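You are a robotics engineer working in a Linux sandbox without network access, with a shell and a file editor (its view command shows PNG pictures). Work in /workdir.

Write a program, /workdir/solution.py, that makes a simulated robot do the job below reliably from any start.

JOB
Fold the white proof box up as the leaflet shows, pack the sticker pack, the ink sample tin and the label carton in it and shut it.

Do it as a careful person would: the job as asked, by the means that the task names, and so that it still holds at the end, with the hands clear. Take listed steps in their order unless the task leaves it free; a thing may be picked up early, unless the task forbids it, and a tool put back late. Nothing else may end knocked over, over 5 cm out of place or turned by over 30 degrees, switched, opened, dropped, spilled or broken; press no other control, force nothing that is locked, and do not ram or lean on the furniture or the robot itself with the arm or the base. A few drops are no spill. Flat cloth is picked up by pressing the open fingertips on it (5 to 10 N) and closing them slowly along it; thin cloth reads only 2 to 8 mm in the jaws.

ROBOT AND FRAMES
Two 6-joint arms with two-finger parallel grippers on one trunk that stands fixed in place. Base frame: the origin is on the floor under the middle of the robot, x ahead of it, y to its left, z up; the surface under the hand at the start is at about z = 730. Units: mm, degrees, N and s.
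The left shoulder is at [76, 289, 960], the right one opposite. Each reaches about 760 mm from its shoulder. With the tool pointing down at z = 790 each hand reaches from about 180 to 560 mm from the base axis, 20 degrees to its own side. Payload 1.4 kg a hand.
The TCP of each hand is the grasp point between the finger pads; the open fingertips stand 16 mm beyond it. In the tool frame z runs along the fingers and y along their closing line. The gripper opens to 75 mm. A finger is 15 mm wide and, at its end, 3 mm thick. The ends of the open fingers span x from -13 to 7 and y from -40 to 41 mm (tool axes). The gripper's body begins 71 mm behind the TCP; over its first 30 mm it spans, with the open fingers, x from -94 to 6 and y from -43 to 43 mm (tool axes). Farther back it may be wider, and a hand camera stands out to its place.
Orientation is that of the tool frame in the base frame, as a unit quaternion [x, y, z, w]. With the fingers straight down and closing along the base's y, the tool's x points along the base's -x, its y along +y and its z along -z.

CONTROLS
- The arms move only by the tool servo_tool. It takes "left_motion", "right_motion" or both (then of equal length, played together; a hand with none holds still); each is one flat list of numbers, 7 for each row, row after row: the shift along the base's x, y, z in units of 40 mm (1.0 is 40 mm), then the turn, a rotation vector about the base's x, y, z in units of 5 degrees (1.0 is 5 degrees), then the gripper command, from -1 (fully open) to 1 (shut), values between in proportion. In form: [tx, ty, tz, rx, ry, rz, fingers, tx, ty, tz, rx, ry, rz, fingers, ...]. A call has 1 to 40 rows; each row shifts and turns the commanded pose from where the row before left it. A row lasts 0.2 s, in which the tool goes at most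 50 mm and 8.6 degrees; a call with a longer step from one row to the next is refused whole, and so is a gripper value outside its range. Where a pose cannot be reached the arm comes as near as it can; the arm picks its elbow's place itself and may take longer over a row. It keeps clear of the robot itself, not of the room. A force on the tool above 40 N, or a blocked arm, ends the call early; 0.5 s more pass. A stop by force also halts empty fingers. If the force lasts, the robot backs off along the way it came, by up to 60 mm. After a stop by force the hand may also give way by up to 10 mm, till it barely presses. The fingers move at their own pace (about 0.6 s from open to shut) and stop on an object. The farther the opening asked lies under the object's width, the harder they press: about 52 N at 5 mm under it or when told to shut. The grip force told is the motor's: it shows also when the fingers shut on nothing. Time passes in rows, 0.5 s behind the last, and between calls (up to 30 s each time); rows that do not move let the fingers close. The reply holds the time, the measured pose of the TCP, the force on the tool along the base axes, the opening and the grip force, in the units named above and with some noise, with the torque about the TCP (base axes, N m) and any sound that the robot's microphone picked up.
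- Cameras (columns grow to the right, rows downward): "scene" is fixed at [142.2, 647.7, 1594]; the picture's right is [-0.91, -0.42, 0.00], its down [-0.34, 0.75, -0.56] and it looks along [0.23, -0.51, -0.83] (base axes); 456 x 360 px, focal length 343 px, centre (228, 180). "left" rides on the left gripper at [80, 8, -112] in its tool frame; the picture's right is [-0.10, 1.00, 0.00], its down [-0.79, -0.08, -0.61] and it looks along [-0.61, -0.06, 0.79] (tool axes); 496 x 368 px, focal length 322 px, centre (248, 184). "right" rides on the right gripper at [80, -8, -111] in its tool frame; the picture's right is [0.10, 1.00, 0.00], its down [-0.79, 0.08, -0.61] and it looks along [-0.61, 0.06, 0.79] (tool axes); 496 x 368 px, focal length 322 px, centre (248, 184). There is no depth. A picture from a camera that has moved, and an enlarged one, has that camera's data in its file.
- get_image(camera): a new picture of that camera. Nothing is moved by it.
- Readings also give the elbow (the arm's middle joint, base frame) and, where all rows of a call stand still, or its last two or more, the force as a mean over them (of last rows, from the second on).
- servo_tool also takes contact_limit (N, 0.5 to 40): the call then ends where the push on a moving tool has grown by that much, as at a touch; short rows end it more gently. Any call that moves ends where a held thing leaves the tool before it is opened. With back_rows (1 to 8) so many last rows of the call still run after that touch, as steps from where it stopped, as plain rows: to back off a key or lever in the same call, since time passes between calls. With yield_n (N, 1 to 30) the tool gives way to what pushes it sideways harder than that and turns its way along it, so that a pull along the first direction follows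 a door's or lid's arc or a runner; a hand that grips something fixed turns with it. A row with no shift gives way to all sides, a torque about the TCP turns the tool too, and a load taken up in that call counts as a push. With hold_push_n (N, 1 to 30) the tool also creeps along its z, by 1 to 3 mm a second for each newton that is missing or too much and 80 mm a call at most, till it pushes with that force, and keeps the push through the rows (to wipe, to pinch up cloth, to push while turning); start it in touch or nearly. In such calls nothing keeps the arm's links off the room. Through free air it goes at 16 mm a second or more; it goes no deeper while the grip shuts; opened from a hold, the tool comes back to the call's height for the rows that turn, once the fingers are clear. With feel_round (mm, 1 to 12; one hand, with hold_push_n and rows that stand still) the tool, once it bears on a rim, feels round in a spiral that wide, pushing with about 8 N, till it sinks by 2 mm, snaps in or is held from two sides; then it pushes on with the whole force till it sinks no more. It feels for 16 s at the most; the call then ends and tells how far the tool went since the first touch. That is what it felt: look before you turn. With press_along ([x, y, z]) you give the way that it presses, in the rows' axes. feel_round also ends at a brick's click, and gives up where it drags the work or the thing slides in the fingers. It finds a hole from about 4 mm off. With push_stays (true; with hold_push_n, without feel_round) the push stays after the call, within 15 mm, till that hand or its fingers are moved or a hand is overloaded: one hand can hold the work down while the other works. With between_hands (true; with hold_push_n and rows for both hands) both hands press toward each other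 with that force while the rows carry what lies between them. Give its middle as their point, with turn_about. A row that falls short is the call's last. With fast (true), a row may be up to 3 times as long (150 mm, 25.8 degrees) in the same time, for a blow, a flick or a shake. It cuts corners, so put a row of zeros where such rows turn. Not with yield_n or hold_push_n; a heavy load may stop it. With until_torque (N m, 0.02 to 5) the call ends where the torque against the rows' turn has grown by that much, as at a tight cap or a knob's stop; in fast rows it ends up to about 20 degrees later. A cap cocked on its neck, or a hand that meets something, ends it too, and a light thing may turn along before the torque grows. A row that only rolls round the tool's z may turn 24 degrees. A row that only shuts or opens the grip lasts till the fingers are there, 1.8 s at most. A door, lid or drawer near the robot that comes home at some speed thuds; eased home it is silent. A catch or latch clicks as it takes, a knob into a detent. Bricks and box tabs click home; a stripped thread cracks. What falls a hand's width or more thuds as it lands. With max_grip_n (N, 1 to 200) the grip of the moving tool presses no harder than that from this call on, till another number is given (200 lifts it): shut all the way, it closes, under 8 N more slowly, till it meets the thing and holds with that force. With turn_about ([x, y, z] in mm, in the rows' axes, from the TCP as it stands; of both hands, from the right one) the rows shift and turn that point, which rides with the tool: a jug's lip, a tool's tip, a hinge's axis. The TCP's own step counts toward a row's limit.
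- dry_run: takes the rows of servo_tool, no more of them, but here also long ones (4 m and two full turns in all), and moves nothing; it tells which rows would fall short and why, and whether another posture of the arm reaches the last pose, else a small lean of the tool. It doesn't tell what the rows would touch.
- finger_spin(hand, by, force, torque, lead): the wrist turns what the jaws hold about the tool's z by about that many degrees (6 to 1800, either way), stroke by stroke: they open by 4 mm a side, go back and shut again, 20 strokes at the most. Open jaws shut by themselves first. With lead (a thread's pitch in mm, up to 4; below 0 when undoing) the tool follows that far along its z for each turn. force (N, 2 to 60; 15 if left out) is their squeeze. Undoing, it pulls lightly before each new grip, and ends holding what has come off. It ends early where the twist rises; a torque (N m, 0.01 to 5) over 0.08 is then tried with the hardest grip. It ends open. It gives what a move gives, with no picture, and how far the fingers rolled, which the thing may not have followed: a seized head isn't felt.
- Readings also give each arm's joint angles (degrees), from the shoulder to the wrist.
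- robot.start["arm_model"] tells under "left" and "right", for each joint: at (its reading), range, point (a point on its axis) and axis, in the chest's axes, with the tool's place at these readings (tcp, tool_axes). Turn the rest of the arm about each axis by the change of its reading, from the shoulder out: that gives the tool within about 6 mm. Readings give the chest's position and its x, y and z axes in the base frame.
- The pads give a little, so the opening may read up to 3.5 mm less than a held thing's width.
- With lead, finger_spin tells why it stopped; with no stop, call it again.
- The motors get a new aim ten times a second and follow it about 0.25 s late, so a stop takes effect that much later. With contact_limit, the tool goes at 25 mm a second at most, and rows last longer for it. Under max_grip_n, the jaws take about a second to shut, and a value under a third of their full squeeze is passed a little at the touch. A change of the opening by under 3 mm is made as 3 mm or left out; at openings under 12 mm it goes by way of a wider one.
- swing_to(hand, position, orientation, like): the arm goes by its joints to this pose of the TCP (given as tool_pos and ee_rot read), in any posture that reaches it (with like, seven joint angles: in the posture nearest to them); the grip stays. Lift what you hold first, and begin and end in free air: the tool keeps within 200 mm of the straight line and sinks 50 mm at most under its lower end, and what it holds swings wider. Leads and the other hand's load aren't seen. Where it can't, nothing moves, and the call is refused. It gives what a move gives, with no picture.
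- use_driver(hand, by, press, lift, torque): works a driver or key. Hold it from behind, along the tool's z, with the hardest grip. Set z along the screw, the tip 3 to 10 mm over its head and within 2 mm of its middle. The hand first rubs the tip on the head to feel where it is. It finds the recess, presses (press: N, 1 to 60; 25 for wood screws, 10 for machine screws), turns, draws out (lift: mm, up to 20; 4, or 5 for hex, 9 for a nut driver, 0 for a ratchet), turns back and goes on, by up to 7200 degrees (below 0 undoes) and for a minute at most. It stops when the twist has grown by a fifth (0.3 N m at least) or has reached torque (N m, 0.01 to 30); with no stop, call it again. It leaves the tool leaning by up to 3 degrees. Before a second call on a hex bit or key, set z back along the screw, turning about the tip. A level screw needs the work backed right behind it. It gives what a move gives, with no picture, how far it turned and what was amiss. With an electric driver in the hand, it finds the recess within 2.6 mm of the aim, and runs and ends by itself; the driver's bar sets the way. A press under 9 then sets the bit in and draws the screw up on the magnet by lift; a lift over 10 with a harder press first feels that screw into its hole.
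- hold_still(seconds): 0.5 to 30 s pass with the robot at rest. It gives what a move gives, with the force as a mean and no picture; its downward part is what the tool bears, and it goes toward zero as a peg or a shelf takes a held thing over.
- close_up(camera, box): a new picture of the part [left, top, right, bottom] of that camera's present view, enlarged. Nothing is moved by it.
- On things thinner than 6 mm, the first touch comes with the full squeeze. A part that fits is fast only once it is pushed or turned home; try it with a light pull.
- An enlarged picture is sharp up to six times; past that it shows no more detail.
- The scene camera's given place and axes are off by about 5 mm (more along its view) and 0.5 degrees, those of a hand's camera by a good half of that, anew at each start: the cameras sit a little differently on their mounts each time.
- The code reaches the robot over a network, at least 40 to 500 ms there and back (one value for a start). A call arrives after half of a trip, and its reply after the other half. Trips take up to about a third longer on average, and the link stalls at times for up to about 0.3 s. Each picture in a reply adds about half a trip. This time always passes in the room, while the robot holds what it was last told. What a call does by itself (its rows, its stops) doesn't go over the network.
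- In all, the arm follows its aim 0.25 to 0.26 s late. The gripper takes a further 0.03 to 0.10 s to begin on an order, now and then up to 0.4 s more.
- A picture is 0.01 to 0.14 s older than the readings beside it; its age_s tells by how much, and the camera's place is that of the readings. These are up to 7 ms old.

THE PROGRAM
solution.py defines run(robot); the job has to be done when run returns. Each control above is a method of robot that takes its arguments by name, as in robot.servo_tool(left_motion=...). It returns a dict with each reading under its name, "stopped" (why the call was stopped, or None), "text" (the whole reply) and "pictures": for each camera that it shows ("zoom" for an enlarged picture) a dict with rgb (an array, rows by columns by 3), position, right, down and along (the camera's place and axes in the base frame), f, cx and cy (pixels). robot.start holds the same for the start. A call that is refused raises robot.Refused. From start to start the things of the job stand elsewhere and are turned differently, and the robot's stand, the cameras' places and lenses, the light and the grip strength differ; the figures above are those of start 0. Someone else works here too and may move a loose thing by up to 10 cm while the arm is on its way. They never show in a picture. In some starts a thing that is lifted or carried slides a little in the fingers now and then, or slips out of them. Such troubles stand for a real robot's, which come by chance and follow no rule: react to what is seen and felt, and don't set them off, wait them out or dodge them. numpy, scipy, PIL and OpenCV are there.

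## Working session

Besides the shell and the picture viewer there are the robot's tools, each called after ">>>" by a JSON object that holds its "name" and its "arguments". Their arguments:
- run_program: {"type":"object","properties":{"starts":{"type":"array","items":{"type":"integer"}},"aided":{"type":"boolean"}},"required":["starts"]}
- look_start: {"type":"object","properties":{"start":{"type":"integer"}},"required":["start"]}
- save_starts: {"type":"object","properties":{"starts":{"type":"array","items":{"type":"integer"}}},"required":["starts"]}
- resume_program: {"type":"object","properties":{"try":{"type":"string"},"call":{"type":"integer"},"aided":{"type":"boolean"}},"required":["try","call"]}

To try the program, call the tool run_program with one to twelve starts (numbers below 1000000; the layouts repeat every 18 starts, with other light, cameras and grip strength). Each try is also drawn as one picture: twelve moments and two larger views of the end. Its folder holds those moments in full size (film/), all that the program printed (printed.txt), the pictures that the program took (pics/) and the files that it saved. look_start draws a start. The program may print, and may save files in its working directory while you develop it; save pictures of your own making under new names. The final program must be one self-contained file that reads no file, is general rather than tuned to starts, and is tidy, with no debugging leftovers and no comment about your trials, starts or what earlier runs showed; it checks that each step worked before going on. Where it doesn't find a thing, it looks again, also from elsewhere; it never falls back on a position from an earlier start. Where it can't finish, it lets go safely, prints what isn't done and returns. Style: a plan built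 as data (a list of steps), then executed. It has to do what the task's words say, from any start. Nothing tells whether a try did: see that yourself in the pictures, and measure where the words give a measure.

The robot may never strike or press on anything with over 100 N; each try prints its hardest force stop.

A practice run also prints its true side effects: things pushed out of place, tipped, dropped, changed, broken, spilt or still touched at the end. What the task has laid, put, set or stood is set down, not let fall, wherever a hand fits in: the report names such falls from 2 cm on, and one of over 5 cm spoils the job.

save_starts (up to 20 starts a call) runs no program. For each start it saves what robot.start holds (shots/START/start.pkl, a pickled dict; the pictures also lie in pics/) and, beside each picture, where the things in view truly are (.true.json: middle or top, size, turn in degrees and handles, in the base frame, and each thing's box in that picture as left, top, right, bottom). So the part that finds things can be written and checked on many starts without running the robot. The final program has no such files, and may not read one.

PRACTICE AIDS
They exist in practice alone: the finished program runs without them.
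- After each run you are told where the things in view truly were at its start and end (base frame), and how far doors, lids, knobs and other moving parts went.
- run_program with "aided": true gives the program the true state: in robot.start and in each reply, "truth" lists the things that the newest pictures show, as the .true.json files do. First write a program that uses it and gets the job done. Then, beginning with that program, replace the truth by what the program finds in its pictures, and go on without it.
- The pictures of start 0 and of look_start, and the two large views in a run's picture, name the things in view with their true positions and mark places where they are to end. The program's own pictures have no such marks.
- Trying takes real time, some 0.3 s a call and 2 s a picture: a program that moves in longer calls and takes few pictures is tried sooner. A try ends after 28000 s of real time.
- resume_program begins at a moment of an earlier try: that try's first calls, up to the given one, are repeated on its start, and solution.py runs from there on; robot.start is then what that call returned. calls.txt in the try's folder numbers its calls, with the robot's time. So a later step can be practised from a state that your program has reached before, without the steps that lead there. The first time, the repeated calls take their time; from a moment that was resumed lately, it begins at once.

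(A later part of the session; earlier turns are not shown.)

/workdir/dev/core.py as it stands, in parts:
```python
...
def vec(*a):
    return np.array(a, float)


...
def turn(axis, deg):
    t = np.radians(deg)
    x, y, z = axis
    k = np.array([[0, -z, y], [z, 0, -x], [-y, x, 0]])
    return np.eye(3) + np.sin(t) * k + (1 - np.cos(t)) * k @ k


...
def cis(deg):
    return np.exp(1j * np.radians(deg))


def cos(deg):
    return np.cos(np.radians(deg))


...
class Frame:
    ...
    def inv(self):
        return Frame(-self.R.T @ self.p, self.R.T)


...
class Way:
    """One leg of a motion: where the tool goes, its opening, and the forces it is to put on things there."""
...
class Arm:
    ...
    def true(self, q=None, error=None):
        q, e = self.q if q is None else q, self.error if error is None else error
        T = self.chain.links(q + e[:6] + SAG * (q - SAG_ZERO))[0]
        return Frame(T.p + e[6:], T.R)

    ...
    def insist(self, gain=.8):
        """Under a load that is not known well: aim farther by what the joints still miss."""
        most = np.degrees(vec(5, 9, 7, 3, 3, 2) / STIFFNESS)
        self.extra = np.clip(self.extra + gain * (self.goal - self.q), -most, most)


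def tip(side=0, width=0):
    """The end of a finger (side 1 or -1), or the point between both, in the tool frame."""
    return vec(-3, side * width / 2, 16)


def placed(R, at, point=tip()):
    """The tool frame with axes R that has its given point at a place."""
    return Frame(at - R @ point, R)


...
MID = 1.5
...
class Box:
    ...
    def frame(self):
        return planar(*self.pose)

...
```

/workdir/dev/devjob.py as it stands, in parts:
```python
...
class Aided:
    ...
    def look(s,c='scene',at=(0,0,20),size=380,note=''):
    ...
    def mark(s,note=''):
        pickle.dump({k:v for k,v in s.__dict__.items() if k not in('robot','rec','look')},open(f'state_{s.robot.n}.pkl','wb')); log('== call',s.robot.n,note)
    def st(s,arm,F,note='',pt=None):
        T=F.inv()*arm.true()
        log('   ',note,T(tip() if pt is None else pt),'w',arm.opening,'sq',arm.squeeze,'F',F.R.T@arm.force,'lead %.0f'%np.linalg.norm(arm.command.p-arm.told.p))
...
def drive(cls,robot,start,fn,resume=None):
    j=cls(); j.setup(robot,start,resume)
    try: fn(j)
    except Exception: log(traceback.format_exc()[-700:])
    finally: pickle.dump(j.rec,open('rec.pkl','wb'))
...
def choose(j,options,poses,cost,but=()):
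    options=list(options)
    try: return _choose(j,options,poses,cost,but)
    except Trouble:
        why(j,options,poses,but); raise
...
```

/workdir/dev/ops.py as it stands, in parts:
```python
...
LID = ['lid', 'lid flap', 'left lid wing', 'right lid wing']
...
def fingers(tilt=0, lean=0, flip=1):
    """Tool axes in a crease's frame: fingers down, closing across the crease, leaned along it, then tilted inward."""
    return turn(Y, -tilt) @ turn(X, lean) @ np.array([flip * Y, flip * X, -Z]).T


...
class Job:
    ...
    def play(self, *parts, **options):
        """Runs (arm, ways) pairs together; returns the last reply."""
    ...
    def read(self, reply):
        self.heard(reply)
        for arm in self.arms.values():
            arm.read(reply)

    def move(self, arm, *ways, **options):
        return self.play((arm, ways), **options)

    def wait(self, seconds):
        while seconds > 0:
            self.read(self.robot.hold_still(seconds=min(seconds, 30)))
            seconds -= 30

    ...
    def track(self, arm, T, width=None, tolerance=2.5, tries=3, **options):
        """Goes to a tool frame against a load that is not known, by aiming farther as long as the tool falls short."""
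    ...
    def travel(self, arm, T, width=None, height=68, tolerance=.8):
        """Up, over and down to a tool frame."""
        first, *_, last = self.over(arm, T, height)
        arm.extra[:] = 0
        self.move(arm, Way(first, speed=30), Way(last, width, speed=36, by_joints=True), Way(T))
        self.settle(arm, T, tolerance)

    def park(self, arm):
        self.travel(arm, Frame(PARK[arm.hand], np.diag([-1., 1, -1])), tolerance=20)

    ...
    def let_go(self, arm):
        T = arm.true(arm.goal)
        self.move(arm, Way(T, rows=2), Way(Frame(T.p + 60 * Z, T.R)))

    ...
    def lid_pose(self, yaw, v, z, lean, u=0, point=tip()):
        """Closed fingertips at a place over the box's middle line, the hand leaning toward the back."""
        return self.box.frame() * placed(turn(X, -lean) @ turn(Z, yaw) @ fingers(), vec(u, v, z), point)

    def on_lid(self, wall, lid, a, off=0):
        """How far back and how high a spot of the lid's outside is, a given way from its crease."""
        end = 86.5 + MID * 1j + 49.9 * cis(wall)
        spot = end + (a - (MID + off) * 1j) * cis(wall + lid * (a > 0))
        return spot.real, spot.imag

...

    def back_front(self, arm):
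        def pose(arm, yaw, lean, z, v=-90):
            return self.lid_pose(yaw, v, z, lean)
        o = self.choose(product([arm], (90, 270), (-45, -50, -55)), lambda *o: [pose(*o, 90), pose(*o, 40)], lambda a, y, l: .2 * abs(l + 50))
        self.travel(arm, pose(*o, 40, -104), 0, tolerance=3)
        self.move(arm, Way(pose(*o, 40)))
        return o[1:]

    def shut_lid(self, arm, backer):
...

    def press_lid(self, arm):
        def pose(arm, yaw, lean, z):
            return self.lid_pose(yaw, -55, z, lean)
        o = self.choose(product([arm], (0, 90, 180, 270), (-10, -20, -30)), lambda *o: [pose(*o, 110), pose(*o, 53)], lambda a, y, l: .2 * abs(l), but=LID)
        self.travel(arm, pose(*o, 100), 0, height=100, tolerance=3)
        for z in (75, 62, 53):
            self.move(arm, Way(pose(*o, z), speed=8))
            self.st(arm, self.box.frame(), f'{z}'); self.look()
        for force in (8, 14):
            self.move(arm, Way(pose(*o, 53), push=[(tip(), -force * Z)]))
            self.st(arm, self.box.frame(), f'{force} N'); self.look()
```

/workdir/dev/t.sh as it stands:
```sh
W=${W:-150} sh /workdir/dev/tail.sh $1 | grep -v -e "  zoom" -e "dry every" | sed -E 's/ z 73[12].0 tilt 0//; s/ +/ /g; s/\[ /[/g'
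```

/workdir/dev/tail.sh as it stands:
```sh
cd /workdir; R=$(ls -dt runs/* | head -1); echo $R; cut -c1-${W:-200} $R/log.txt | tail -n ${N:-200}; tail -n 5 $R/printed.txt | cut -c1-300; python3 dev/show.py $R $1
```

View /tmp/m.png

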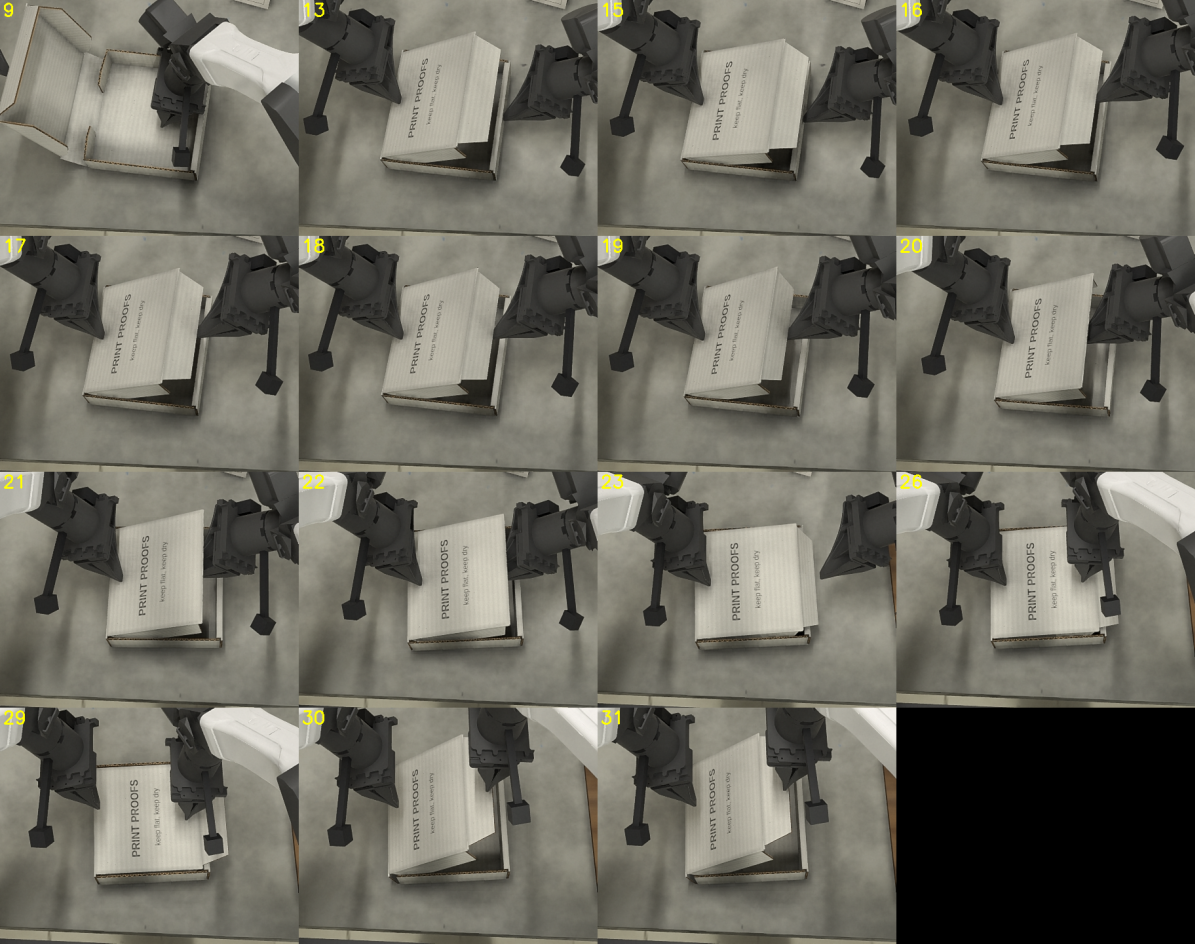

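```bash
cd /workdir; python3 - <<'E'
s=open('dev/ops.py').read()
s=s[:s.index("    def back_front")]+'''    def shut_lid(self, arm, horn):
        B = self.box.frame()
        wall, lid = self.box.angle['back wall'], self.box.angle['lid']

        def pose(arm, yaw, lean, wall, lid, off=0):
            return self.lid_pose(yaw, *self.on_lid(wall, lid, 25, off), lean - .3 * (wall + lid - 70))

        def front(horn, yaw, lean, v, z):
            return self.lid_pose(yaw, v, z, lean)

        def bear(lid, force):
            return Way(pose(*o, 90, lid), push=[(tip(), -force * (Z + .15 * B.R[:, 1]))])
        h = self.choose(product([horn], (90, 270), (-50, -55)), lambda *h: [front(*h, -80, 90), front(*h, -80, 53), front(*h[:2], -22, -74, 58)], lambda a, y, l: .2 * abs(l + 55))
        self.travel(horn, front(*h, -80, 64), 0, tolerance=1.5)
        self.move(horn, Way(front(*h, -80, 55), speed=8), Way(front(*h, -80, 55), push=[(tip(), -12 * Z)]))
        self.st(horn, B, 'on top')
        path = [*np.linspace((wall, lid), (91, lid + 22), 4), *[(91, a) for a in np.linspace(lid + 22, 70, 3)[1:]]]
        o = self.choose(product([arm], (90, 270), (45, 50, 55)), lambda *o: [pose(*o, wall, lid, 40), *(pose(*o, *p) for p in path[::2])], lambda a, y, l: .2 * abs(l - 50), but=LID)
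        self.travel(arm, pose(*o, wall, lid, 60), 0, height=60, tolerance=3)
        self.move(arm, Way(pose(*o, wall, lid, 8)))
        for w, a in path[1:]:
            self.move(arm, Way(pose(*o, w, a), push=[(tip(), -min(2, (w - wall) / 20) * B.R[:, 1] - 5 * max(0, -cos(w + a)) * Z)], rows=5))
            self.st(arm, B, f'{w:.0f} {a:.0f} {np.array(self.on_lid(w, a, 25))}'); self.look()
        self.move(arm, bear(70, 10))
        self.st(arm, B, 'bear'); self.look()
        self.mark()
        self.move(horn, Way(front(*h, -80, 55), rows=3), Way(front(*h, -80, 59)))
        self.st(horn, B, 'light'); self.look()
        for lean, v in ((-42, -78), (-32, -76), (-22, -74)):
            self.move(horn, Way(front(*h[:2], lean, v, 59), speed=12))
            self.st(horn, B, f'{lean}'); self.look()
        for force in (14, 18):
            self.move(arm, bear(80, force))
            self.st(arm, B, f'bear {force}'); self.look()
        self.move(horn, Way(front(*h[:2], -30, -105, 64)))
        self.look()
        self.mark()

'''+s[s.index("    def press_lid"):]
open('dev/ops.py','w').write(s)
E
cat > solution.py <<'E'
import sys
sys.path.insert(0,'/workdir/dev')
from devjob import *
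def run(robot): drive(J,robot,13,go,('070_start13',486))
def go(j):
    L,R=j.arms['left'],j.arms['right']; M='M' in type(j.robot.r).__name__
    if M: j.look=lambda *a,note='':j.box.angle.update({'lid':66,'back wall':90})
    j.shut_lid(L,R)
    j.press_lid(R); j.mark(); j.wait(10); j.let_go(L); j.look(); j.let_go(R); j.look(); j.park(R); j.park(L); j.look(); j.wait(30); j.look()
E
python3 dev/mock.py 13 | grep -v dry | uniq | tail -12
```

```text
   choose 12 right (90, -55)
   choose 12 left (90, 50)
== call 498 
== call 505 
   choose 12 right (90, -10)
== call 512 
```

>>> {"name": "resume_program", "arguments": {"try": "070_start13", "call": 486, "aided": true}}

```text
start 13: the program ran to its end; ended at 1047 s after 57 calls; force stops 0; side effects: none; picture: runs/071_start13/film.png
truly, at the start (base frame, mm): white proof box middle [362.0, 59.0, 731.0], turned -11.0 degrees; sticker pack middle [306.0, -268.0, 749.0], turned -82.0 degrees; white proof box inside top [362.0, 61.0, 733.0], turned -11.0 degrees; ink sample tin middle [394.0, -265.0, 753.0], turned -85.0 degrees; label carton middle [483.0, -249.0, 752.0], turned -89.0 degrees; white proof box left side middle [247.0, 81.0, 731.0], turned to 0.0 degrees (shut 90.0, open 0.0); proofs board middle [398.0, -260.0, 737.0], turned -85.0 degrees; white proof box left front ear middle [226.0, -29.0, 731.0], turned to -0.0 degrees (shut 90.0, open 0.0); white proof box front wall middle [340.0, -51.0, 731.0], turned to -0.0 degrees (shut 90.0, open 0.0); white proof box inner wall middle [330.0, -106.0, 731.0], turned to -0.0 degrees (shut 90.0, open 0.0); white proof box wall top middle [335.0, -79.0, 731.0], turned to -0.0 degrees (shut 90.0, open 0.0); white proof box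 left back ear middle [269.0, 190.0, 731.0], turned to 0.0 degrees (shut 90.0, open 0.0); white proof box back wall middle [383.0, 169.0, 731.0], turned to -0.0 degrees (shut 90.0, open 0.0); white proof box right side middle [476.0, 37.0, 731.0], turned to 0.0 degrees (shut 90.0, open 0.0); white proof box right front ear middle [455.0, -74.0, 731.0], turned to -0.0 degrees (shut 90.0, open 0.0); white proof box right back ear middle [497.0, 146.0, 731.0], turned to 0.0 degrees (shut 90.0, open 0.0)
truly, at the end (base frame, mm): white proof box middle [379.0, 122.0, 731.0], turned -3.0 degrees; sticker pack middle [306.0, -268.0, 749.0], turned -82.0 degrees; white proof box inside top [379.0, 124.0, 733.0], turned -3.0 degrees; ink sample tin middle [394.0, -265.0, 753.0], turned -85.0 degrees; label carton middle [483.0, -249.0, 752.0], turned -89.0 degrees; white proof box left lid wing middle [296.0, 202.0, 847.0], turned to 89.5 degrees (shut 90.0, open 0.0); white proof box lid middle [385.0, 216.0, 849.0], turned to 54.4 degrees (shut 90.0, open 0.0); white proof box left back ear middle [320.0, 210.0, 757.0], turned to 86.6 degrees (shut 90.0, open 0.0); white proof box back wall middle [385.0, 224.0, 751.0], turned to 52.0 degrees (shut 90.0, open 0.0); proofs board middle [398.0, -260.0, 737.0], turned -85.0 degrees; white proof box lid flap middle [383.0, 181.0, 944.0], turned to 19.7 degrees (shut 90.0, open 0.0); white proof box right lid wing middle [471.0, 192.0, 847.0], turned to 86.5 degrees (shut 90.0, open 0.0); white proof box right back ear middle [448.0, 203.0, 757.0], turned to 86.6 degrees (shut 90.0, open 0.0); white proof box left side middle [287.0, 127.0, 757.0], turned to 89.2 degrees (shut 90.0, open 0.0); white proof box right side middle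 [471.0, 117.0, 757.0], turned to 89.2 degrees (shut 90.0, open 0.0)
truly, parts that move: white proof box left side turns from 90 (shut) to 0 (open) degrees: 0 at the start, 0 to 89.3 on the way, 89.2 at the end; white proof box left front ear turns from 90 (shut) to 0 (open) degrees: -0 at the start, -0 to -0 on the way, -0 at the end; white proof box front wall turns from 90 (shut) to 0 (open) degrees: -0 at the start, -0 to 89.5 on the way, 89.4 at the end; white proof box inner wall turns from 90 (shut) to 0 (open) degrees: -0 at the start, -0 to 89.5 on the way, 89.5 at the end; white proof box wall top turns from 90 (shut) to 0 (open) degrees: -0 at the start, -0 to 89.8 on the way, 89.7 at the end; white proof box left back ear turns from 90 (shut) to 0 (open) degrees: 0 at the start, 0 to 90.2 on the way, 86.6 at the end; white proof box back wall turns from 90 (shut) to 0 (open) degrees: -0 at the start, -0 to 90.5 on the way, 52 at the end; white proof box right side turns from 90 (shut) to 0 (open) degrees: 0 at the start, 0 to 89.2 on the way, 89.2 at the end
```

```bash
cd /workdir; sh dev/t.sh "[2,5,6,7,8,9,11,12,17,19,20,21]"
```

```text
runs/071_start13
 choose 12 right (90, -55)
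 on top [-5.1 -84.1 46.1] w 0.0 sq 8.2 F [-0. -0.9 12.1] lead 66
 choose 12 left (90, 50)
 59 39 [110.8 69.1] [0.9 112.7 66.8] w 0.0 sq 0.1 F [5.1 2.7 -2.6] lead 5
 pic0 [378. 131. -4.] BW=58 LID=34 LBE=87 RBE=87
 75 46 [88.1 71.9] [-0.4 90. 65.8] w 0.0 sq 0.2 F [1.2 1.9 -0.4] lead 6
 pic1 [378. 131. -4.] BW=76 LID=39 LBE=89 RBE=89
 91 53 [66.2 67.2] [0. 69.7 60.7] w 0.0 sq 0.1 F [-0. 3.1 2.2] lead 6
 pic2 [378. 131. -4.] BW=90 LID=53 RW=87 LBE=90 RBE=90
 91 62 [64.1 64.2] [0. 68.2 60. ] w 0.0 sq 0.1 F [2.4 4. 1.3] lead 7
 pic3 [378. 131. -4.] LID=57
 91 70 [62.5 60.9] [-0.3 66.8 55.9] w 0.0 sq 0.0 F [2.8 2.8 5.3] lead 12
 pic4 [378. 131. -4.] LID=68
 bear [-0.9 67.8 53.9] w 0.0 sq 0.0 F [-0.2 0.7 9. ] lead 20
 pic5 [378. 131. -4.] LID=72
== call 506 
 light [-3.9 -82.4 52.3] w 0.0 sq 7.8 F [0.7 1.5 -1.9] lead 12
 pic6 [378. 131. -4.] 
 -42 [-4.2 -84.2 53.5] w 0.0 sq 8.1 F [-2. -1.8 -1.1] lead 19
 pic7 [378. 131. -4.] LID=70 FL=68
 -32 [-4.5 -84.1 55.4] w 0.0 sq 7.9 F [-4.2 -4.8 -0.4] lead 12
 pic8 [378. 131. -4.] LID=67 FL=73
 -22 [-4.2 -84.9 55.6] w 0.0 sq 8.0 F [-2.8 -5.1 0.2] lead 14
 pic9 [378. 131. -4.] LID=66 FL=79
 bear 14 [-0.7 68.6 54.9] w 0.0 sq 0.2 F [0.5 4.2 17.2] lead 32
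 pic10 [378. 131. -4.] 
 bear 18 [-0.8 68.2 54. ] w 0.0 sq 1.0 F [2.3 4.7 19.5] lead 39
 pic11 [378. 131. -4.] 
 pic12 [378. 131. -4.] LID=84 FL=52
== call 520 
 choose 12 right (90, -10)
 75 [1.4 -53.8 77.3] w 0.0 sq 8.4 F [0.7 0.6 1.6] lead 8
 pic13 [378. 131. -4.] FL=51
 62 [2.7 -53.5 64.3] w 0.0 sq 8.5 F [2.9 2.5 0.6] lead 9
 pic14 [378. 131. -4.] 
 53 [1.8 -53.4 59. ] w 0.0 sq 8.1 F [1. 1. 3.4] lead 12
 pic15 [378. 130. -4.] LID=86 FL=38
 8 N [1.8 -53.7 53.6] w 0.0 sq 7.9 F [3.4 3.1 7.7] lead 47
 pic16 [378. 130. -4.] LID=88 FL=16
 14 N [0.1 -55.5 49.1] w 0.0 sq 7.8 F [-1.4 -2.4 14.1] lead 71
 pic17 [378. 130. -4.] LID=88 FL=1
== call 533 
 pic18 [378. 130. -4.] FL=-0
 pic19 [377. 128. -4.] BW=85 LID=72 FL=17 LBE=89 RBE=89
 pic20 [379. 122. -3.] BW=52 LID=54 FL=20 RW=86 LBE=87 RBE=87
 pic21 [379. 122. -3.] 
```

View /tmp/m.png

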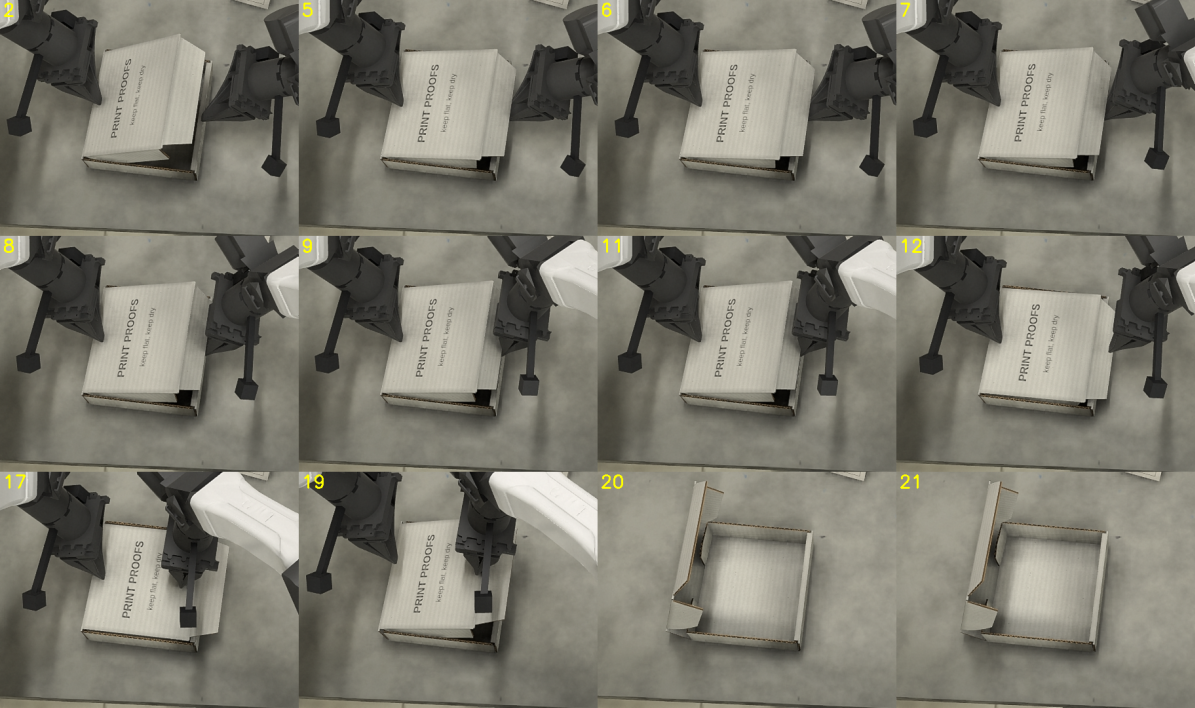

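```bash
cd /workdir; cat > solution.py <<'E'
import sys
sys.path.insert(0,'/workdir/dev')
from devjob import *
def run(robot): drive(J,robot,13,go,('071_start13',506))
def go(j):
    L,R=j.arms['left'],j.arms['right']; M='M' in type(j.robot.r).__name__
    self=j; B=j.box.frame()
    def pose(wall, lid, off=0):
        return self.lid_pose(90, *self.on_lid(wall, lid, 25, off), 50 - .3 * (wall + lid - 70))
    def front(v,z): return j.lid_pose(90,v,z,-55)
    def on_flap(lid, flap, off=0):
        spot = complex(*self.on_lid(90, lid, 163.1, -MID)) + (22 - (MID + off) * 1j) * cis(90 + lid + flap)
        return front(spot.real, spot.imag)
    def bear(lid,down,fore): return Way(pose(91,lid),push=[(tip(), -down*Z-fore*B.R[:, 1])])
    j.move(L,bear(69,4,2))
    j.move(R,Way(front(-80,55),rows=3),Way(front(-84,58)),Way(front(-118,62)))
    j.st(L,B,'free'); j.look()
    lid,flap=j.box.angle['lid'],j.box.angle['lid flap']
    j.move(R,Way(on_flap(lid,flap,22))); j.track(R,on_flap(lid,flap,8),tolerance=1.5)
    j.st(R,B,f'before {B.inv()(on_flap(lid,flap,8)(tip()))}'); j.look('right')
    top=min(lid,70)
    for a,f,down in ((lid,flap+6,4),(top,flap+20,6),(top,92,8),(top+2,103,10),(76,102,12),(80,100,12)):
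        fore=3*(f-flap)/(100-flap)
        j.play((L,[bear(a,down,2+.6*fore)]),(R,[Way(on_flap(a,f),push=[(tip(),fore*B.R[:,1])],speed=6)]))
        for _ in range(2):
            if np.linalg.norm(R.true()(tip())-on_flap(a,f)(tip()))>2: R.insist(); j.move(R,Way(on_flap(a,f),push=[(tip(),fore*B.R[:,1])],rows=1))
        j.st(L,B,f'{a:.0f} {f:.0f}'); j.st(R,B,f'  right {B.inv()(on_flap(a,f)(tip()))}'); j.look()
    j.move(L,bear(80,14,3)); R.extra[:]=0
    j.move(R,Way(front(-105,70))); j.look(); j.mark()
    j.press_lid(R); j.mark(); j.wait(10); j.let_go(L); j.look(); j.let_go(R); j.look(); j.park(R); j.park(L); j.look(); j.wait(30); j.look()
E
python3 dev/mock.py 13 | grep -v dry | uniq | tail -12
```

```text
== call 527 
   choose 12 right (90, -10)
== call 539 
```

>>> {"name": "resume_program", "arguments": {"try": "071_start13", "call": 506, "aided": true}}

```text
start 13: the program ran to its end; ended at 1061 s after 55 calls; force stops 0; side effects: none; picture: runs/072_start13/film.png
truly, at the start (base frame, mm): white proof box middle [362.0, 59.0, 731.0], turned -11.0 degrees; sticker pack middle [306.0, -268.0, 749.0], turned -82.0 degrees; white proof box inside top [362.0, 61.0, 733.0], turned -11.0 degrees; ink sample tin middle [394.0, -265.0, 753.0], turned -85.0 degrees; label carton middle [483.0, -249.0, 752.0], turned -89.0 degrees; white proof box left side middle [247.0, 81.0, 731.0], turned to 0.0 degrees (shut 90.0, open 0.0); proofs board middle [398.0, -260.0, 737.0], turned -85.0 degrees; white proof box left front ear middle [226.0, -29.0, 731.0], turned to -0.0 degrees (shut 90.0, open 0.0); white proof box front wall middle [340.0, -51.0, 731.0], turned to -0.0 degrees (shut 90.0, open 0.0); white proof box inner wall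 middle [330.0, -106.0, 731.0], turned to -0.0 degrees (shut 90.0, open 0.0); white proof box wall top middle [335.0, -79.0, 731.0], turned to -0.0 degrees (shut 90.0, open 0.0); white proof box left back ear middle [269.0, 190.0, 731.0], turned to 0.0 degrees (shut 90.0, open 0.0); white proof box back wall middle [383.0, 169.0, 731.0], turned to -0.0 degrees (shut 90.0, open 0.0); white proof box right side middle [476.0, 37.0, 731.0], turned to 0.0 degrees (shut 90.0, open 0.0); white proof box right front ear middle [455.0, -74.0, 731.0], turned to -0.0 degrees (shut 90.0, open 0.0); white proof box right back ear middle [497.0, 146.0, 731.0], turned to 0.0 degrees (shut 90.0, open 0.0)
truly, at the end (base frame, mm): white proof box middle [374.0, 112.0, 731.0], turned -4.0 degrees; sticker pack middle [306.0, -268.0, 749.0], turned -82.0 degrees; white proof box inside top [374.0, 113.0, 733.0], turned -4.0 degrees; ink sample tin middle [394.0, -265.0, 753.0], turned -85.0 degrees; label carton middle [483.0, -249.0, 752.0], turned -89.0 degrees; white proof box lid middle [381.0, 206.0, 849.0], turned to 54.4 degrees (shut 90.0, open 0.0); white proof box left lid wing middle [292.0, 193.0, 847.0], turned to 89.5 degrees (shut 90.0, open 0.0); proofs board middle [398.0, -260.0, 737.0], turned -85.0 degrees; white proof box left back ear middle [316.0, 201.0, 757.0], turned to 86.6 degrees (shut 90.0, open 0.0); white proof box back wall middle [381.0, 214.0, 751.0], turned to 51.9 degrees (shut 90.0, open 0.0); white proof box lid flap middle [378.0, 171.0, 944.0], turned to 18.2 degrees (shut 90.0, open 0.0); white proof box right lid wing middle [467.0, 180.0, 847.0], turned to 86.5 degrees (shut 90.0, open 0.0); white proof box right back ear middle [444.0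, 192.0, 757.0], turned to 86.6 degrees (shut 90.0, open 0.0); white proof box left side middle [282.0, 119.0, 757.0], turned to 89.2 degrees (shut 90.0, open 0.0); white proof box right side middle [465.0, 105.0, 757.0], turned to 89.2 degrees (shut 90.0, open 0.0)
truly, parts that move: white proof box left side turns from 90 (shut) to 0 (open) degrees: 0 at the start, 0 to 89.2 on the way, 89.2 at the end; white proof box left front ear turns from 90 (shut) to 0 (open) degrees: -0 at the start, -0 to -0 on the way, -0 at the end; white proof box front wall turns from 90 (shut) to 0 (open) degrees: -0 at the start, -0 to 89.5 on the way, 89.4 at the end; white proof box inner wall turns from 90 (shut) to 0 (open) degrees: -0 at the start, -0 to 89.5 on the way, 89.5 at the end; white proof box wall top turns from 90 (shut) to 0 (open) degrees: -0 at the start, -0 to 89.7 on the way, 89.7 at the end; white proof box left back ear turns from 90 (shut) to 0 (open) degrees: 0 at the start, 0 to 90.1 on the way, 86.6 at the end; white proof box back wall turns from 90 (shut) to 0 (open) degrees: -0 at the start, -0 to 90.5 on the way, 51.9 at the end; white proof box right side turns from 90 (shut) to 0 (open) degrees: 0 at the start, 0 to 89.2 on the way, 89.2 at the end
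```

```bash
cd /workdir; sh dev/t.sh "[0,1,3,5,7,8,13,15,17]"
```

```text
runs/072_start13
 free [-0.5 66. 55.3] w 0.0 sq 0.4 F [-1. 2.5 2.5] lead 9
 pic0 [378. 131. -4.] 
 before [0. -90.7 94.9] [0.1 -89.5 94. ] w 0.0 sq 8.4 F [-2.2 -1.3 -0.5] lead 2
 pic1 [378. 130. -4.] 
 72 68 [-1.5 61.2 55.6] w 0.0 sq 0.3 F [-1.8 2.2 3.7] lead 8
 right [0.1 -84.6 87.4] [-0.6 -84.5 87.1] w 0.0 sq 8.0 F [-2.5 -2.1 0.8] lead 5
 pic2 [377. 126. -4.] FL=68
 70 82 [-1.3 59.4 55.2] w 0.0 sq 0.8 F [1.2 3.3 4.9] lead 13
 right [-0.6 -83.5 88.5] [0.3 -81.9 88.7] w 0.0 sq 8.5 F [1.4 0.3 -1.6] lead 5
 pic3 [377. 125. -4.] LID=72 FL=68
 70 92 [-1.8 57.9 54.4] w 0.0 sq 0.2 F [-1.6 2.8 6.9] lead 15
 right [-0.6 -81. 86.7] [0.3 -81.2 88.4] w 0.0 sq 8.5 F [-1.9 -3.1 1.6] lead 4
 pic4 [376. 124. -4.] LID=73 FL=66
 72 103 [-3.1 53. 51.5] w 0.0 sq 0.1 F [-0.8 1.7 6.9] lead 16
 right [-1.5 -79.2 80. ] [-2. -76.6 79.3] w 0.0 sq 8.0 F [0.2 0.5 0.6] lead 5
 pic5 [374. 119. -5.] LID=82 FL=64
 76 102 [-2.8 52.5 50.9] w 0.0 sq 0.1 F [0.7 4. 10.8] lead 21
 right [-4.4 -86.3 68.9] [-4.2 -86.7 68.8] w 0.0 sq 8.1 F [-0.7 -0.4 1.3] lead 6
 pic6 [374. 119. -5.] LID=84 FL=55
 80 100 [-3.2 52.3 50. ] w 0.0 sq 0.1 F [-0.6 4.7 11.2] lead 22
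 right [-4.5 -87.9 57.7] [-5. -87. 60.1] w 0.0 sq 8.1 F [-0. -0.9 2.9] lead 13
 pic7 [374. 119. -5.] LID=86 FL=42
 pic8 [374. 119. -5.] 
== call 539 
 choose 12 right (90, -10)
 75 [-0.2 -53.9 75.5] w 0.0 sq 8.3 F [-1.5 -2. 0.6] lead 7
 pic9 [374. 119. -5.] 
 62 [-0.6 -53.1 61.5] w 0.0 sq 7.7 F [-0.3 -0.8 0.3] lead 7
 pic10 [374. 119. -5.] 
 53 [0. -53.6 59.2] w 0.0 sq 7.9 F [0.6 -0.2 3. ] lead 13
 pic11 [374. 119. -5.] FL=40
 8 N [-1.2 -54.5 51.9] w 0.0 sq 8.0 F [-0.3 -0.9 8.7] lead 45
 pic12 [374. 119. -5.] LID=88 FL=11
 14 N [-1. -55.5 49.9] w 0.0 sq 7.6 F [2. 2. 15.4] lead 69
 pic13 [374. 119. -5.] FL=1
== call 551 
 pic14 [374. 118. -5.] FL=-3
 pic15 [373. 116. -5.] BW=85 LID=72 FL=15 LBE=89 RBE=89
 pic16 [374. 112. -4.] BW=52 LID=54 FL=18 RW=86 LBE=87 RBE=87
 pic17 [374. 112. -4.] 
```

View /tmp/m.png

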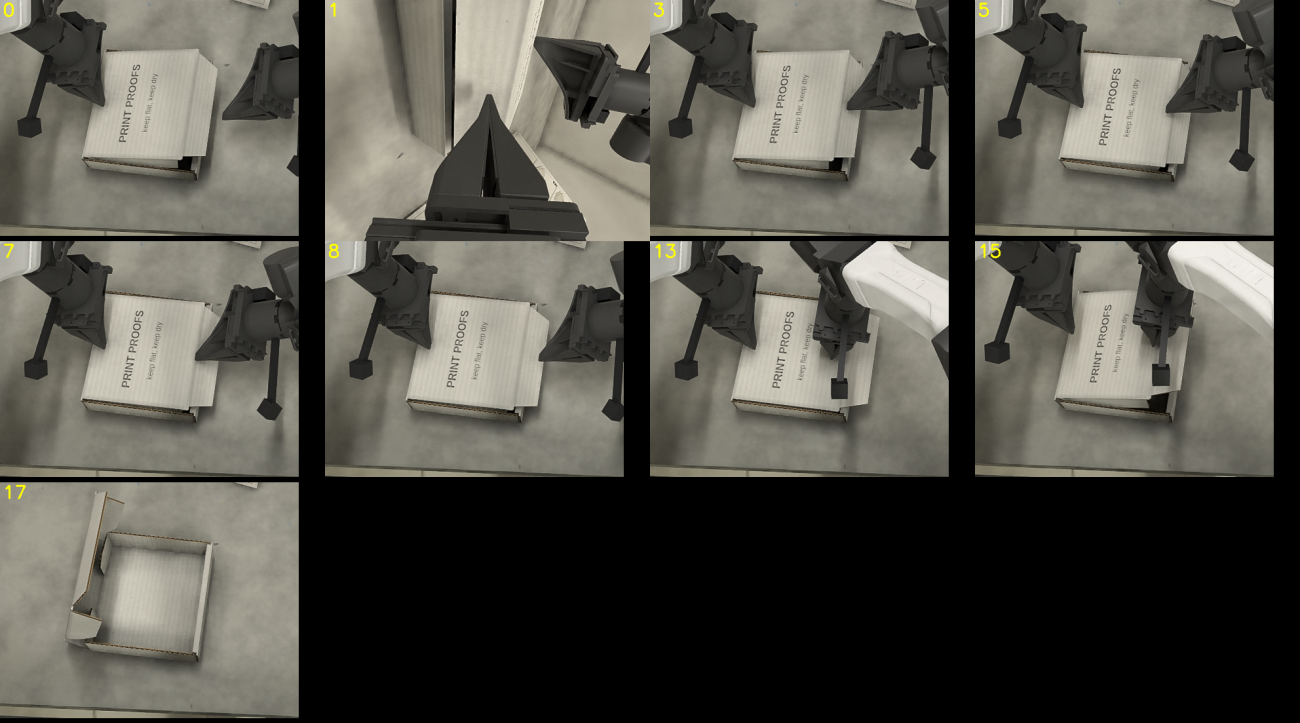

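```bash
cd /workdir; cat > solution.py <<'E'
import sys
sys.path.insert(0,'/workdir/dev')
from devjob import *
def run(robot): drive(J,robot,13,go,('071_start13',506))
def go(j):
    L,R=j.arms['left'],j.arms['right']; M='M' in type(j.robot.r).__name__
    self=j; B=j.box.frame(); V=B.R[:,1]
    def hand(v,z,lean): return B*placed(turn(X, -lean) @ turn(Z, 90) @ fingers(), vec(0, v, z))
    def pose(lid): return hand(*self.on_lid(90, lid, 22), 50 - .3 * (20 + lid))
    def front(v,z): return hand(v,z,-55)
    def on_flap(lid, flap, off=0):
        spot = complex(*self.on_lid(90, lid, 163.1, -MID)) + (30 - (off-2) * 1j) * cis(90 + lid + flap)
        return front(spot.real, spot.imag)
    S=dict(fore=0)
    def both(lid,down,T,note=''):
        for k in range(4):
            j.play((L,[Way(pose(lid),push=[(tip(), -down*Z-S['fore']*V)],speed=8)]),(R,[Way(T,speed=8)]))
            e=(L.true()(tip())-pose(lid)(tip()))@V
            if abs(e)<2 and np.linalg.norm(R.true()(tip())-T(tip()))<2: break
            S['fore']=np.clip(S['fore']+.3*e,-2,10); R.insist()
        j.st(L,B,f'{note} fore {S["fore"]:.1f}'); j.st(R,B,f'  right {B.inv()(T(tip()))}'); j.look()
    j.move(R,Way(front(-80,55),rows=3),Way(front(-80,60)))
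    for v,z in ((-70,64),(-58,68),(-46,72)): both(66,9,front(v,z),'ramp')
    j.wait(10)
    for v,z in ((-62,68),(-80,64)): both(64,5,front(v,z),'ramp')
    R.extra[:]=0; S['fore']=1
    both(64,3,front(-118,66),'free')
    j.mark()
    lid,flap=j.box.angle['lid'],j.box.angle['lid flap']
    j.move(R,Way(on_flap(lid,flap,22))); both(64,3,on_flap(lid,flap,6),'before')
    top=min(lid+3,70)
    for a,f,down in ((top,flap+10,3),(top,95,5),(top+2,108,8),(75,106,10),(79,102,12)): both(a,down,on_flap(a,f),f'{a:.0f} {f:.0f}')
    R.extra[:]=0; S['fore']=3
    both(80,14,front(-105,70),'off'); j.mark()
    if j.box.angle['lid flap']>80 or M:
        j.press_lid(R); j.mark(); j.wait(10); j.let_go(L); j.look(); j.let_go(R); j.look(); j.park(R); j.park(L); j.look(); j.wait(30); j.look()
E
python3 dev/mock.py 13 | grep -v dry | uniq | tail -12
```

```text
== call 520 
== call 535 
   choose 12 right (90, -10)
== call 547 
```

>>> {"name": "resume_program", "arguments": {"try": "071_start13", "call": 506, "aided": true}}

```text
start 13: the program ran to its end; ended at 1086 s after 73 calls; force stops 0; side effects: none; picture: runs/073_start13/film.png
truly, at the start (base frame, mm): white proof box middle [362.0, 59.0, 731.0], turned -11.0 degrees; sticker pack middle [306.0, -268.0, 749.0], turned -82.0 degrees; white proof box inside top [362.0, 61.0, 733.0], turned -11.0 degrees; ink sample tin middle [394.0, -265.0, 753.0], turned -85.0 degrees; label carton middle [483.0, -249.0, 752.0], turned -89.0 degrees; white proof box left side middle [247.0, 81.0, 731.0], turned to 0.0 degrees (shut 90.0, open 0.0); proofs board middle [398.0, -260.0, 737.0], turned -85.0 degrees; white proof box left front ear middle [226.0, -29.0, 731.0], turned to -0.0 degrees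 (shut 90.0, open 0.0); white proof box front wall middle [340.0, -51.0, 731.0], turned to -0.0 degrees (shut 90.0, open 0.0); white proof box inner wall middle [330.0, -106.0, 731.0], turned to -0.0 degrees (shut 90.0, open 0.0); white proof box wall top middle [335.0, -79.0, 731.0], turned to -0.0 degrees (shut 90.0, open 0.0); white proof box left back ear middle [269.0, 190.0, 731.0], turned to 0.0 degrees (shut 90.0, open 0.0); white proof box back wall middle [383.0, 169.0, 731.0], turned to -0.0 degrees (shut 90.0, open 0.0); white proof box right side middle [476.0, 37.0, 731.0], turned to 0.0 degrees (shut 90.0, open 0.0); white proof box right front ear middle [455.0, -74.0, 731.0], turned to -0.0 degrees (shut 90.0, open 0.0); white proof box right back ear middle [497.0, 146.0, 731.0], turned to 0.0 degrees (shut 90.0, open 0.0)
truly, at the end (base frame, mm): white proof box middle [377.0, 129.0, 732.0], turned -4.0 degrees; sticker pack middle [306.0, -268.0, 749.0], turned -82.0 degrees; white proof box inside top [377.0, 131.0, 733.0], turned -4.0 degrees; ink sample tin middle [394.0, -265.0, 753.0], turned -85.0 degrees; label carton middle [483.0, -249.0, 752.0], turned -89.0 degrees; white proof box back wall middle [384.0, 217.0, 757.0], turned to 87.7 degrees (shut 90.0, open 0.0); proofs board middle [398.0, -260.0, 737.0], turned -85.0 degrees; white proof box left lid wing middle [290.0, 140.0, 759.0], turned to 88.6 degrees (shut 90.0, open 0.0); white proof box left side middle [286.0, 136.0, 757.0], turned to 89.6 degrees (shut 90.0, open 0.0); white proof box lid middle [378.0, 136.0, 778.0], turned to 94.6 degrees (shut 90.0, open 0.0); white proof box right lid wing middle [465.0, 127.0, 759.0], turned to 87.9 degrees (shut 90.0, open 0.0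); white proof box right side middle [469.0, 122.0, 757.0], turned to 89.6 degrees (shut 90.0, open 0.0)
truly, parts that move: white proof box left side turns from 90 (shut) to 0 (open) degrees: 0 at the start, 0 to 89.6 on the way, 89.6 at the end; white proof box left front ear turns from 90 (shut) to 0 (open) degrees: -0 at the start, -0 to -0 on the way, -0 at the end; white proof box front wall turns from 90 (shut) to 0 (open) degrees: -0 at the start, -0 to 89.5 on the way, 89.4 at the end; white proof box inner wall turns from 90 (shut) to 0 (open) degrees: -0 at the start, -0 to -0 on the way, -0 at the end; white proof box wall top turns from 90 (shut) to 0 (open) degrees: -0 at the start, -0 to 89.9 on the way, 89.3 at the end; white proof box left back ear turns from 90 (shut) to 0 (open) degrees: 0 at the start, 0 to 90 on the way, 89.4 at the end; white proof box back wall turns from 90 (shut) to 0 (open) degrees: -0 at the start, -0 to 90.5 on the way, 87.7 at the end; white proof box right side turns from 90 (shut) to 0 (open) degrees: 0 at the start, 0 to 89.6 on the way, 89.6 at the end
```

```bash
cd /workdir; sh dev/t.sh "[2,5,7,9,11,12]"
```

```text
runs/073_start13
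 ramp fore 2.6 [-0.7 68.8 56.2] w 0.0 sq 0.6 F [-1.3 1.9 8.9] lead 18
 right [-0. -70. 64.] [-0.9 -68.6 64.1] w 0.0 sq 8.2 F [0.2 -0.4 -0.6] lead 14
 pic0 [378. 131. -4.] BW=89 LID=66 FL=78
 ramp fore 3.0 [-0.8 68.2 56.9] w 0.0 sq 0.1 F [-3. 2.8 9.5] lead 18
 right [0. -58. 68.] [-0.7 -57.9 67.7] w 0.0 sq 8.1 F [-2.4 -3. -0.4] lead 12
 pic1 [378. 131. -4.] BW=90 LID=62 FL=92
 ramp fore 3.0 [-0.4 69. 58. ] w 0.0 sq 0.0 F [2.3 3.1 10.1] lead 19
 right [-0. -46. 72.] [-1.2 -46.4 71.3] w 0.0 sq 8.1 F [-3.1 -4.2 -0.1] lead 12
 pic2 [378. 131. -4.] LID=59 FL=106
 ramp fore 2.2 [-0.5 65.9 59.2] w 0.0 sq 0.5 F [-0.4 0.7 4.6] lead 10
 right [-0. -62. 68.] [-0.5 -61.8 69.8] w 0.0 sq 7.9 F [1.1 1. -0.3] lead 3
 pic3 [378. 128. -4.] FL=65
 ramp fore 1.4 [-0.6 66.7 58.5] w 0.0 sq 0.3 F [-0.4 -0.5 6.1] lead 11
 right [0. -80. 64.] [-0.8 -80.8 63.1] w 0.0 sq 7.9 F [0.5 1. -2.4] lead 8
 pic4 [378. 128. -4.] 
 free fore 0.7 [-0.6 67.1 59. ] w 0.0 sq 0.5 F [-2.6 -0.6 2.6] lead 7
 right [0. -118. 66.] [-1.3 -118. 65.7] w 0.0 sq 8.5 F [1.6 1.7 -1.6] lead 5
 pic5 [378. 128. -4.] 
== call 529 
 before fore 0.7 [-0.6 67.1 59. ] w 0.0 sq 0.5 F [-2.2 -1.1 3.2] lead 7
 right [0. -79.5 123.8] [1. -79.4 125. ] w 0.0 sq 8.0 F [-0.5 -1.7 0.1] lead 4
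 pic6 [378. 128. -4.] 
 61 75 fore 0.7 [-0.7 68. 59.1] w 0.0 sq 0.8 F [-0.5 0.3 2.4] lead 6
 right [0. -75.7 106.6] [-1.7 -76.5 105.2] w 0.0 sq 8.2 F [-1.4 -1.2 0.6] lead 5
 pic7 [377. 129. -4.] BW=88 LID=65 FL=72
 61 95 fore 1.5 [-0.8 69.8 58.3] w 0.0 sq 0.1 F [-1.1 0.5 4.4] lead 9
 right [0. -66.8 101.5] [-0.2 -65.6 101.5] w 0.0 sq 7.8 F [-1. -3.6 1.8] lead 7
 pic8 [377. 129. -4.] BW=84 LID=68 FL=90
 63 108 fore 3.1 [-1.1 68.5 56.7] w 0.0 sq 1.0 F [1.9 4.1 8.2] lead 15
 right [0. -61.8 94.7] [1.1 -62. 92.9] w 0.0 sq 7.8 F [0. -4.3 1.3] lead 12
 pic9 [377. 129. -4.] LID=71 FL=106
 75 106 fore 3.1 [-0.6 65.3 52.4] w 0.0 sq 0.1 F [1.1 3.6 10.2] lead 19
 right [0. -68.5 63.7] [-3.6 -70.8 60.7] w 0.0 sq 8.1 F [-3. -5.2 0.9] lead 22
 pic10 [377. 129. -4.] BW=87 LID=83
 79 102 fore 3.3 [-1.2 65.3 50.8] w 0.0 sq 0.0 F [1.1 4.7 12.7] lead 23
 right [-0. -71.1 52.6] [-0.7 -71.4 50.9] w 0.0 sq 8.1 F [-3.9 -6.1 2.3] lead 24
 pic11 [377. 129. -4.] LID=86
 off fore 2.7 [-1.2 64.1 47.5] w 0.0 sq 0.0 F [-0.6 1.2 11.8] lead 26
 right [0. -105. 70.] [-0.3 -105.9 70.2] w 0.0 sq 7.9 F [1.3 2.6 -2.2] lead 5
 pic12 [377. 129. -4.] BW=89 LID=93 FL=86
== call 557 
 choose 12 right (90, -10)
 75 [0.1 -54.3 75.9] w 0.0 sq 8.5 F [-1.1 -1. 0.8] lead 8
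 pic13 [377. 129. -4.] 
 62 [-0.5 -54.9 62.7] w 0.0 sq 7.8 F [0.4 -0.3 1.6] lead 8
 pic14 [377. 129. -4.] 
 53 [-0.1 -55.8 52.9] w 0.0 sq 8.4 F [-0.8 -1.2 0.9] lead 7
 pic15 [377. 129. -4.] 
 8 N [-3.2 -61.5 42.6] w 0.0 sq 7.8 F [-1.7 -3.8 6.9] lead 34
 pic16 [377. 129. -4.] 
 14 N [-3.1 -61.4 42. ] w 0.0 sq 8.1 F [2.8 1.7 13.2] lead 60
 pic17 [377. 129. -4.] 
== call 569 
 pic18 [377. 129. -4.] 
 pic19 [377. 129. -4.] BW=88 LID=95 FL=85
 pic20 [377. 129. -4.] 
 pic21 [377. 129. -4.] 
```

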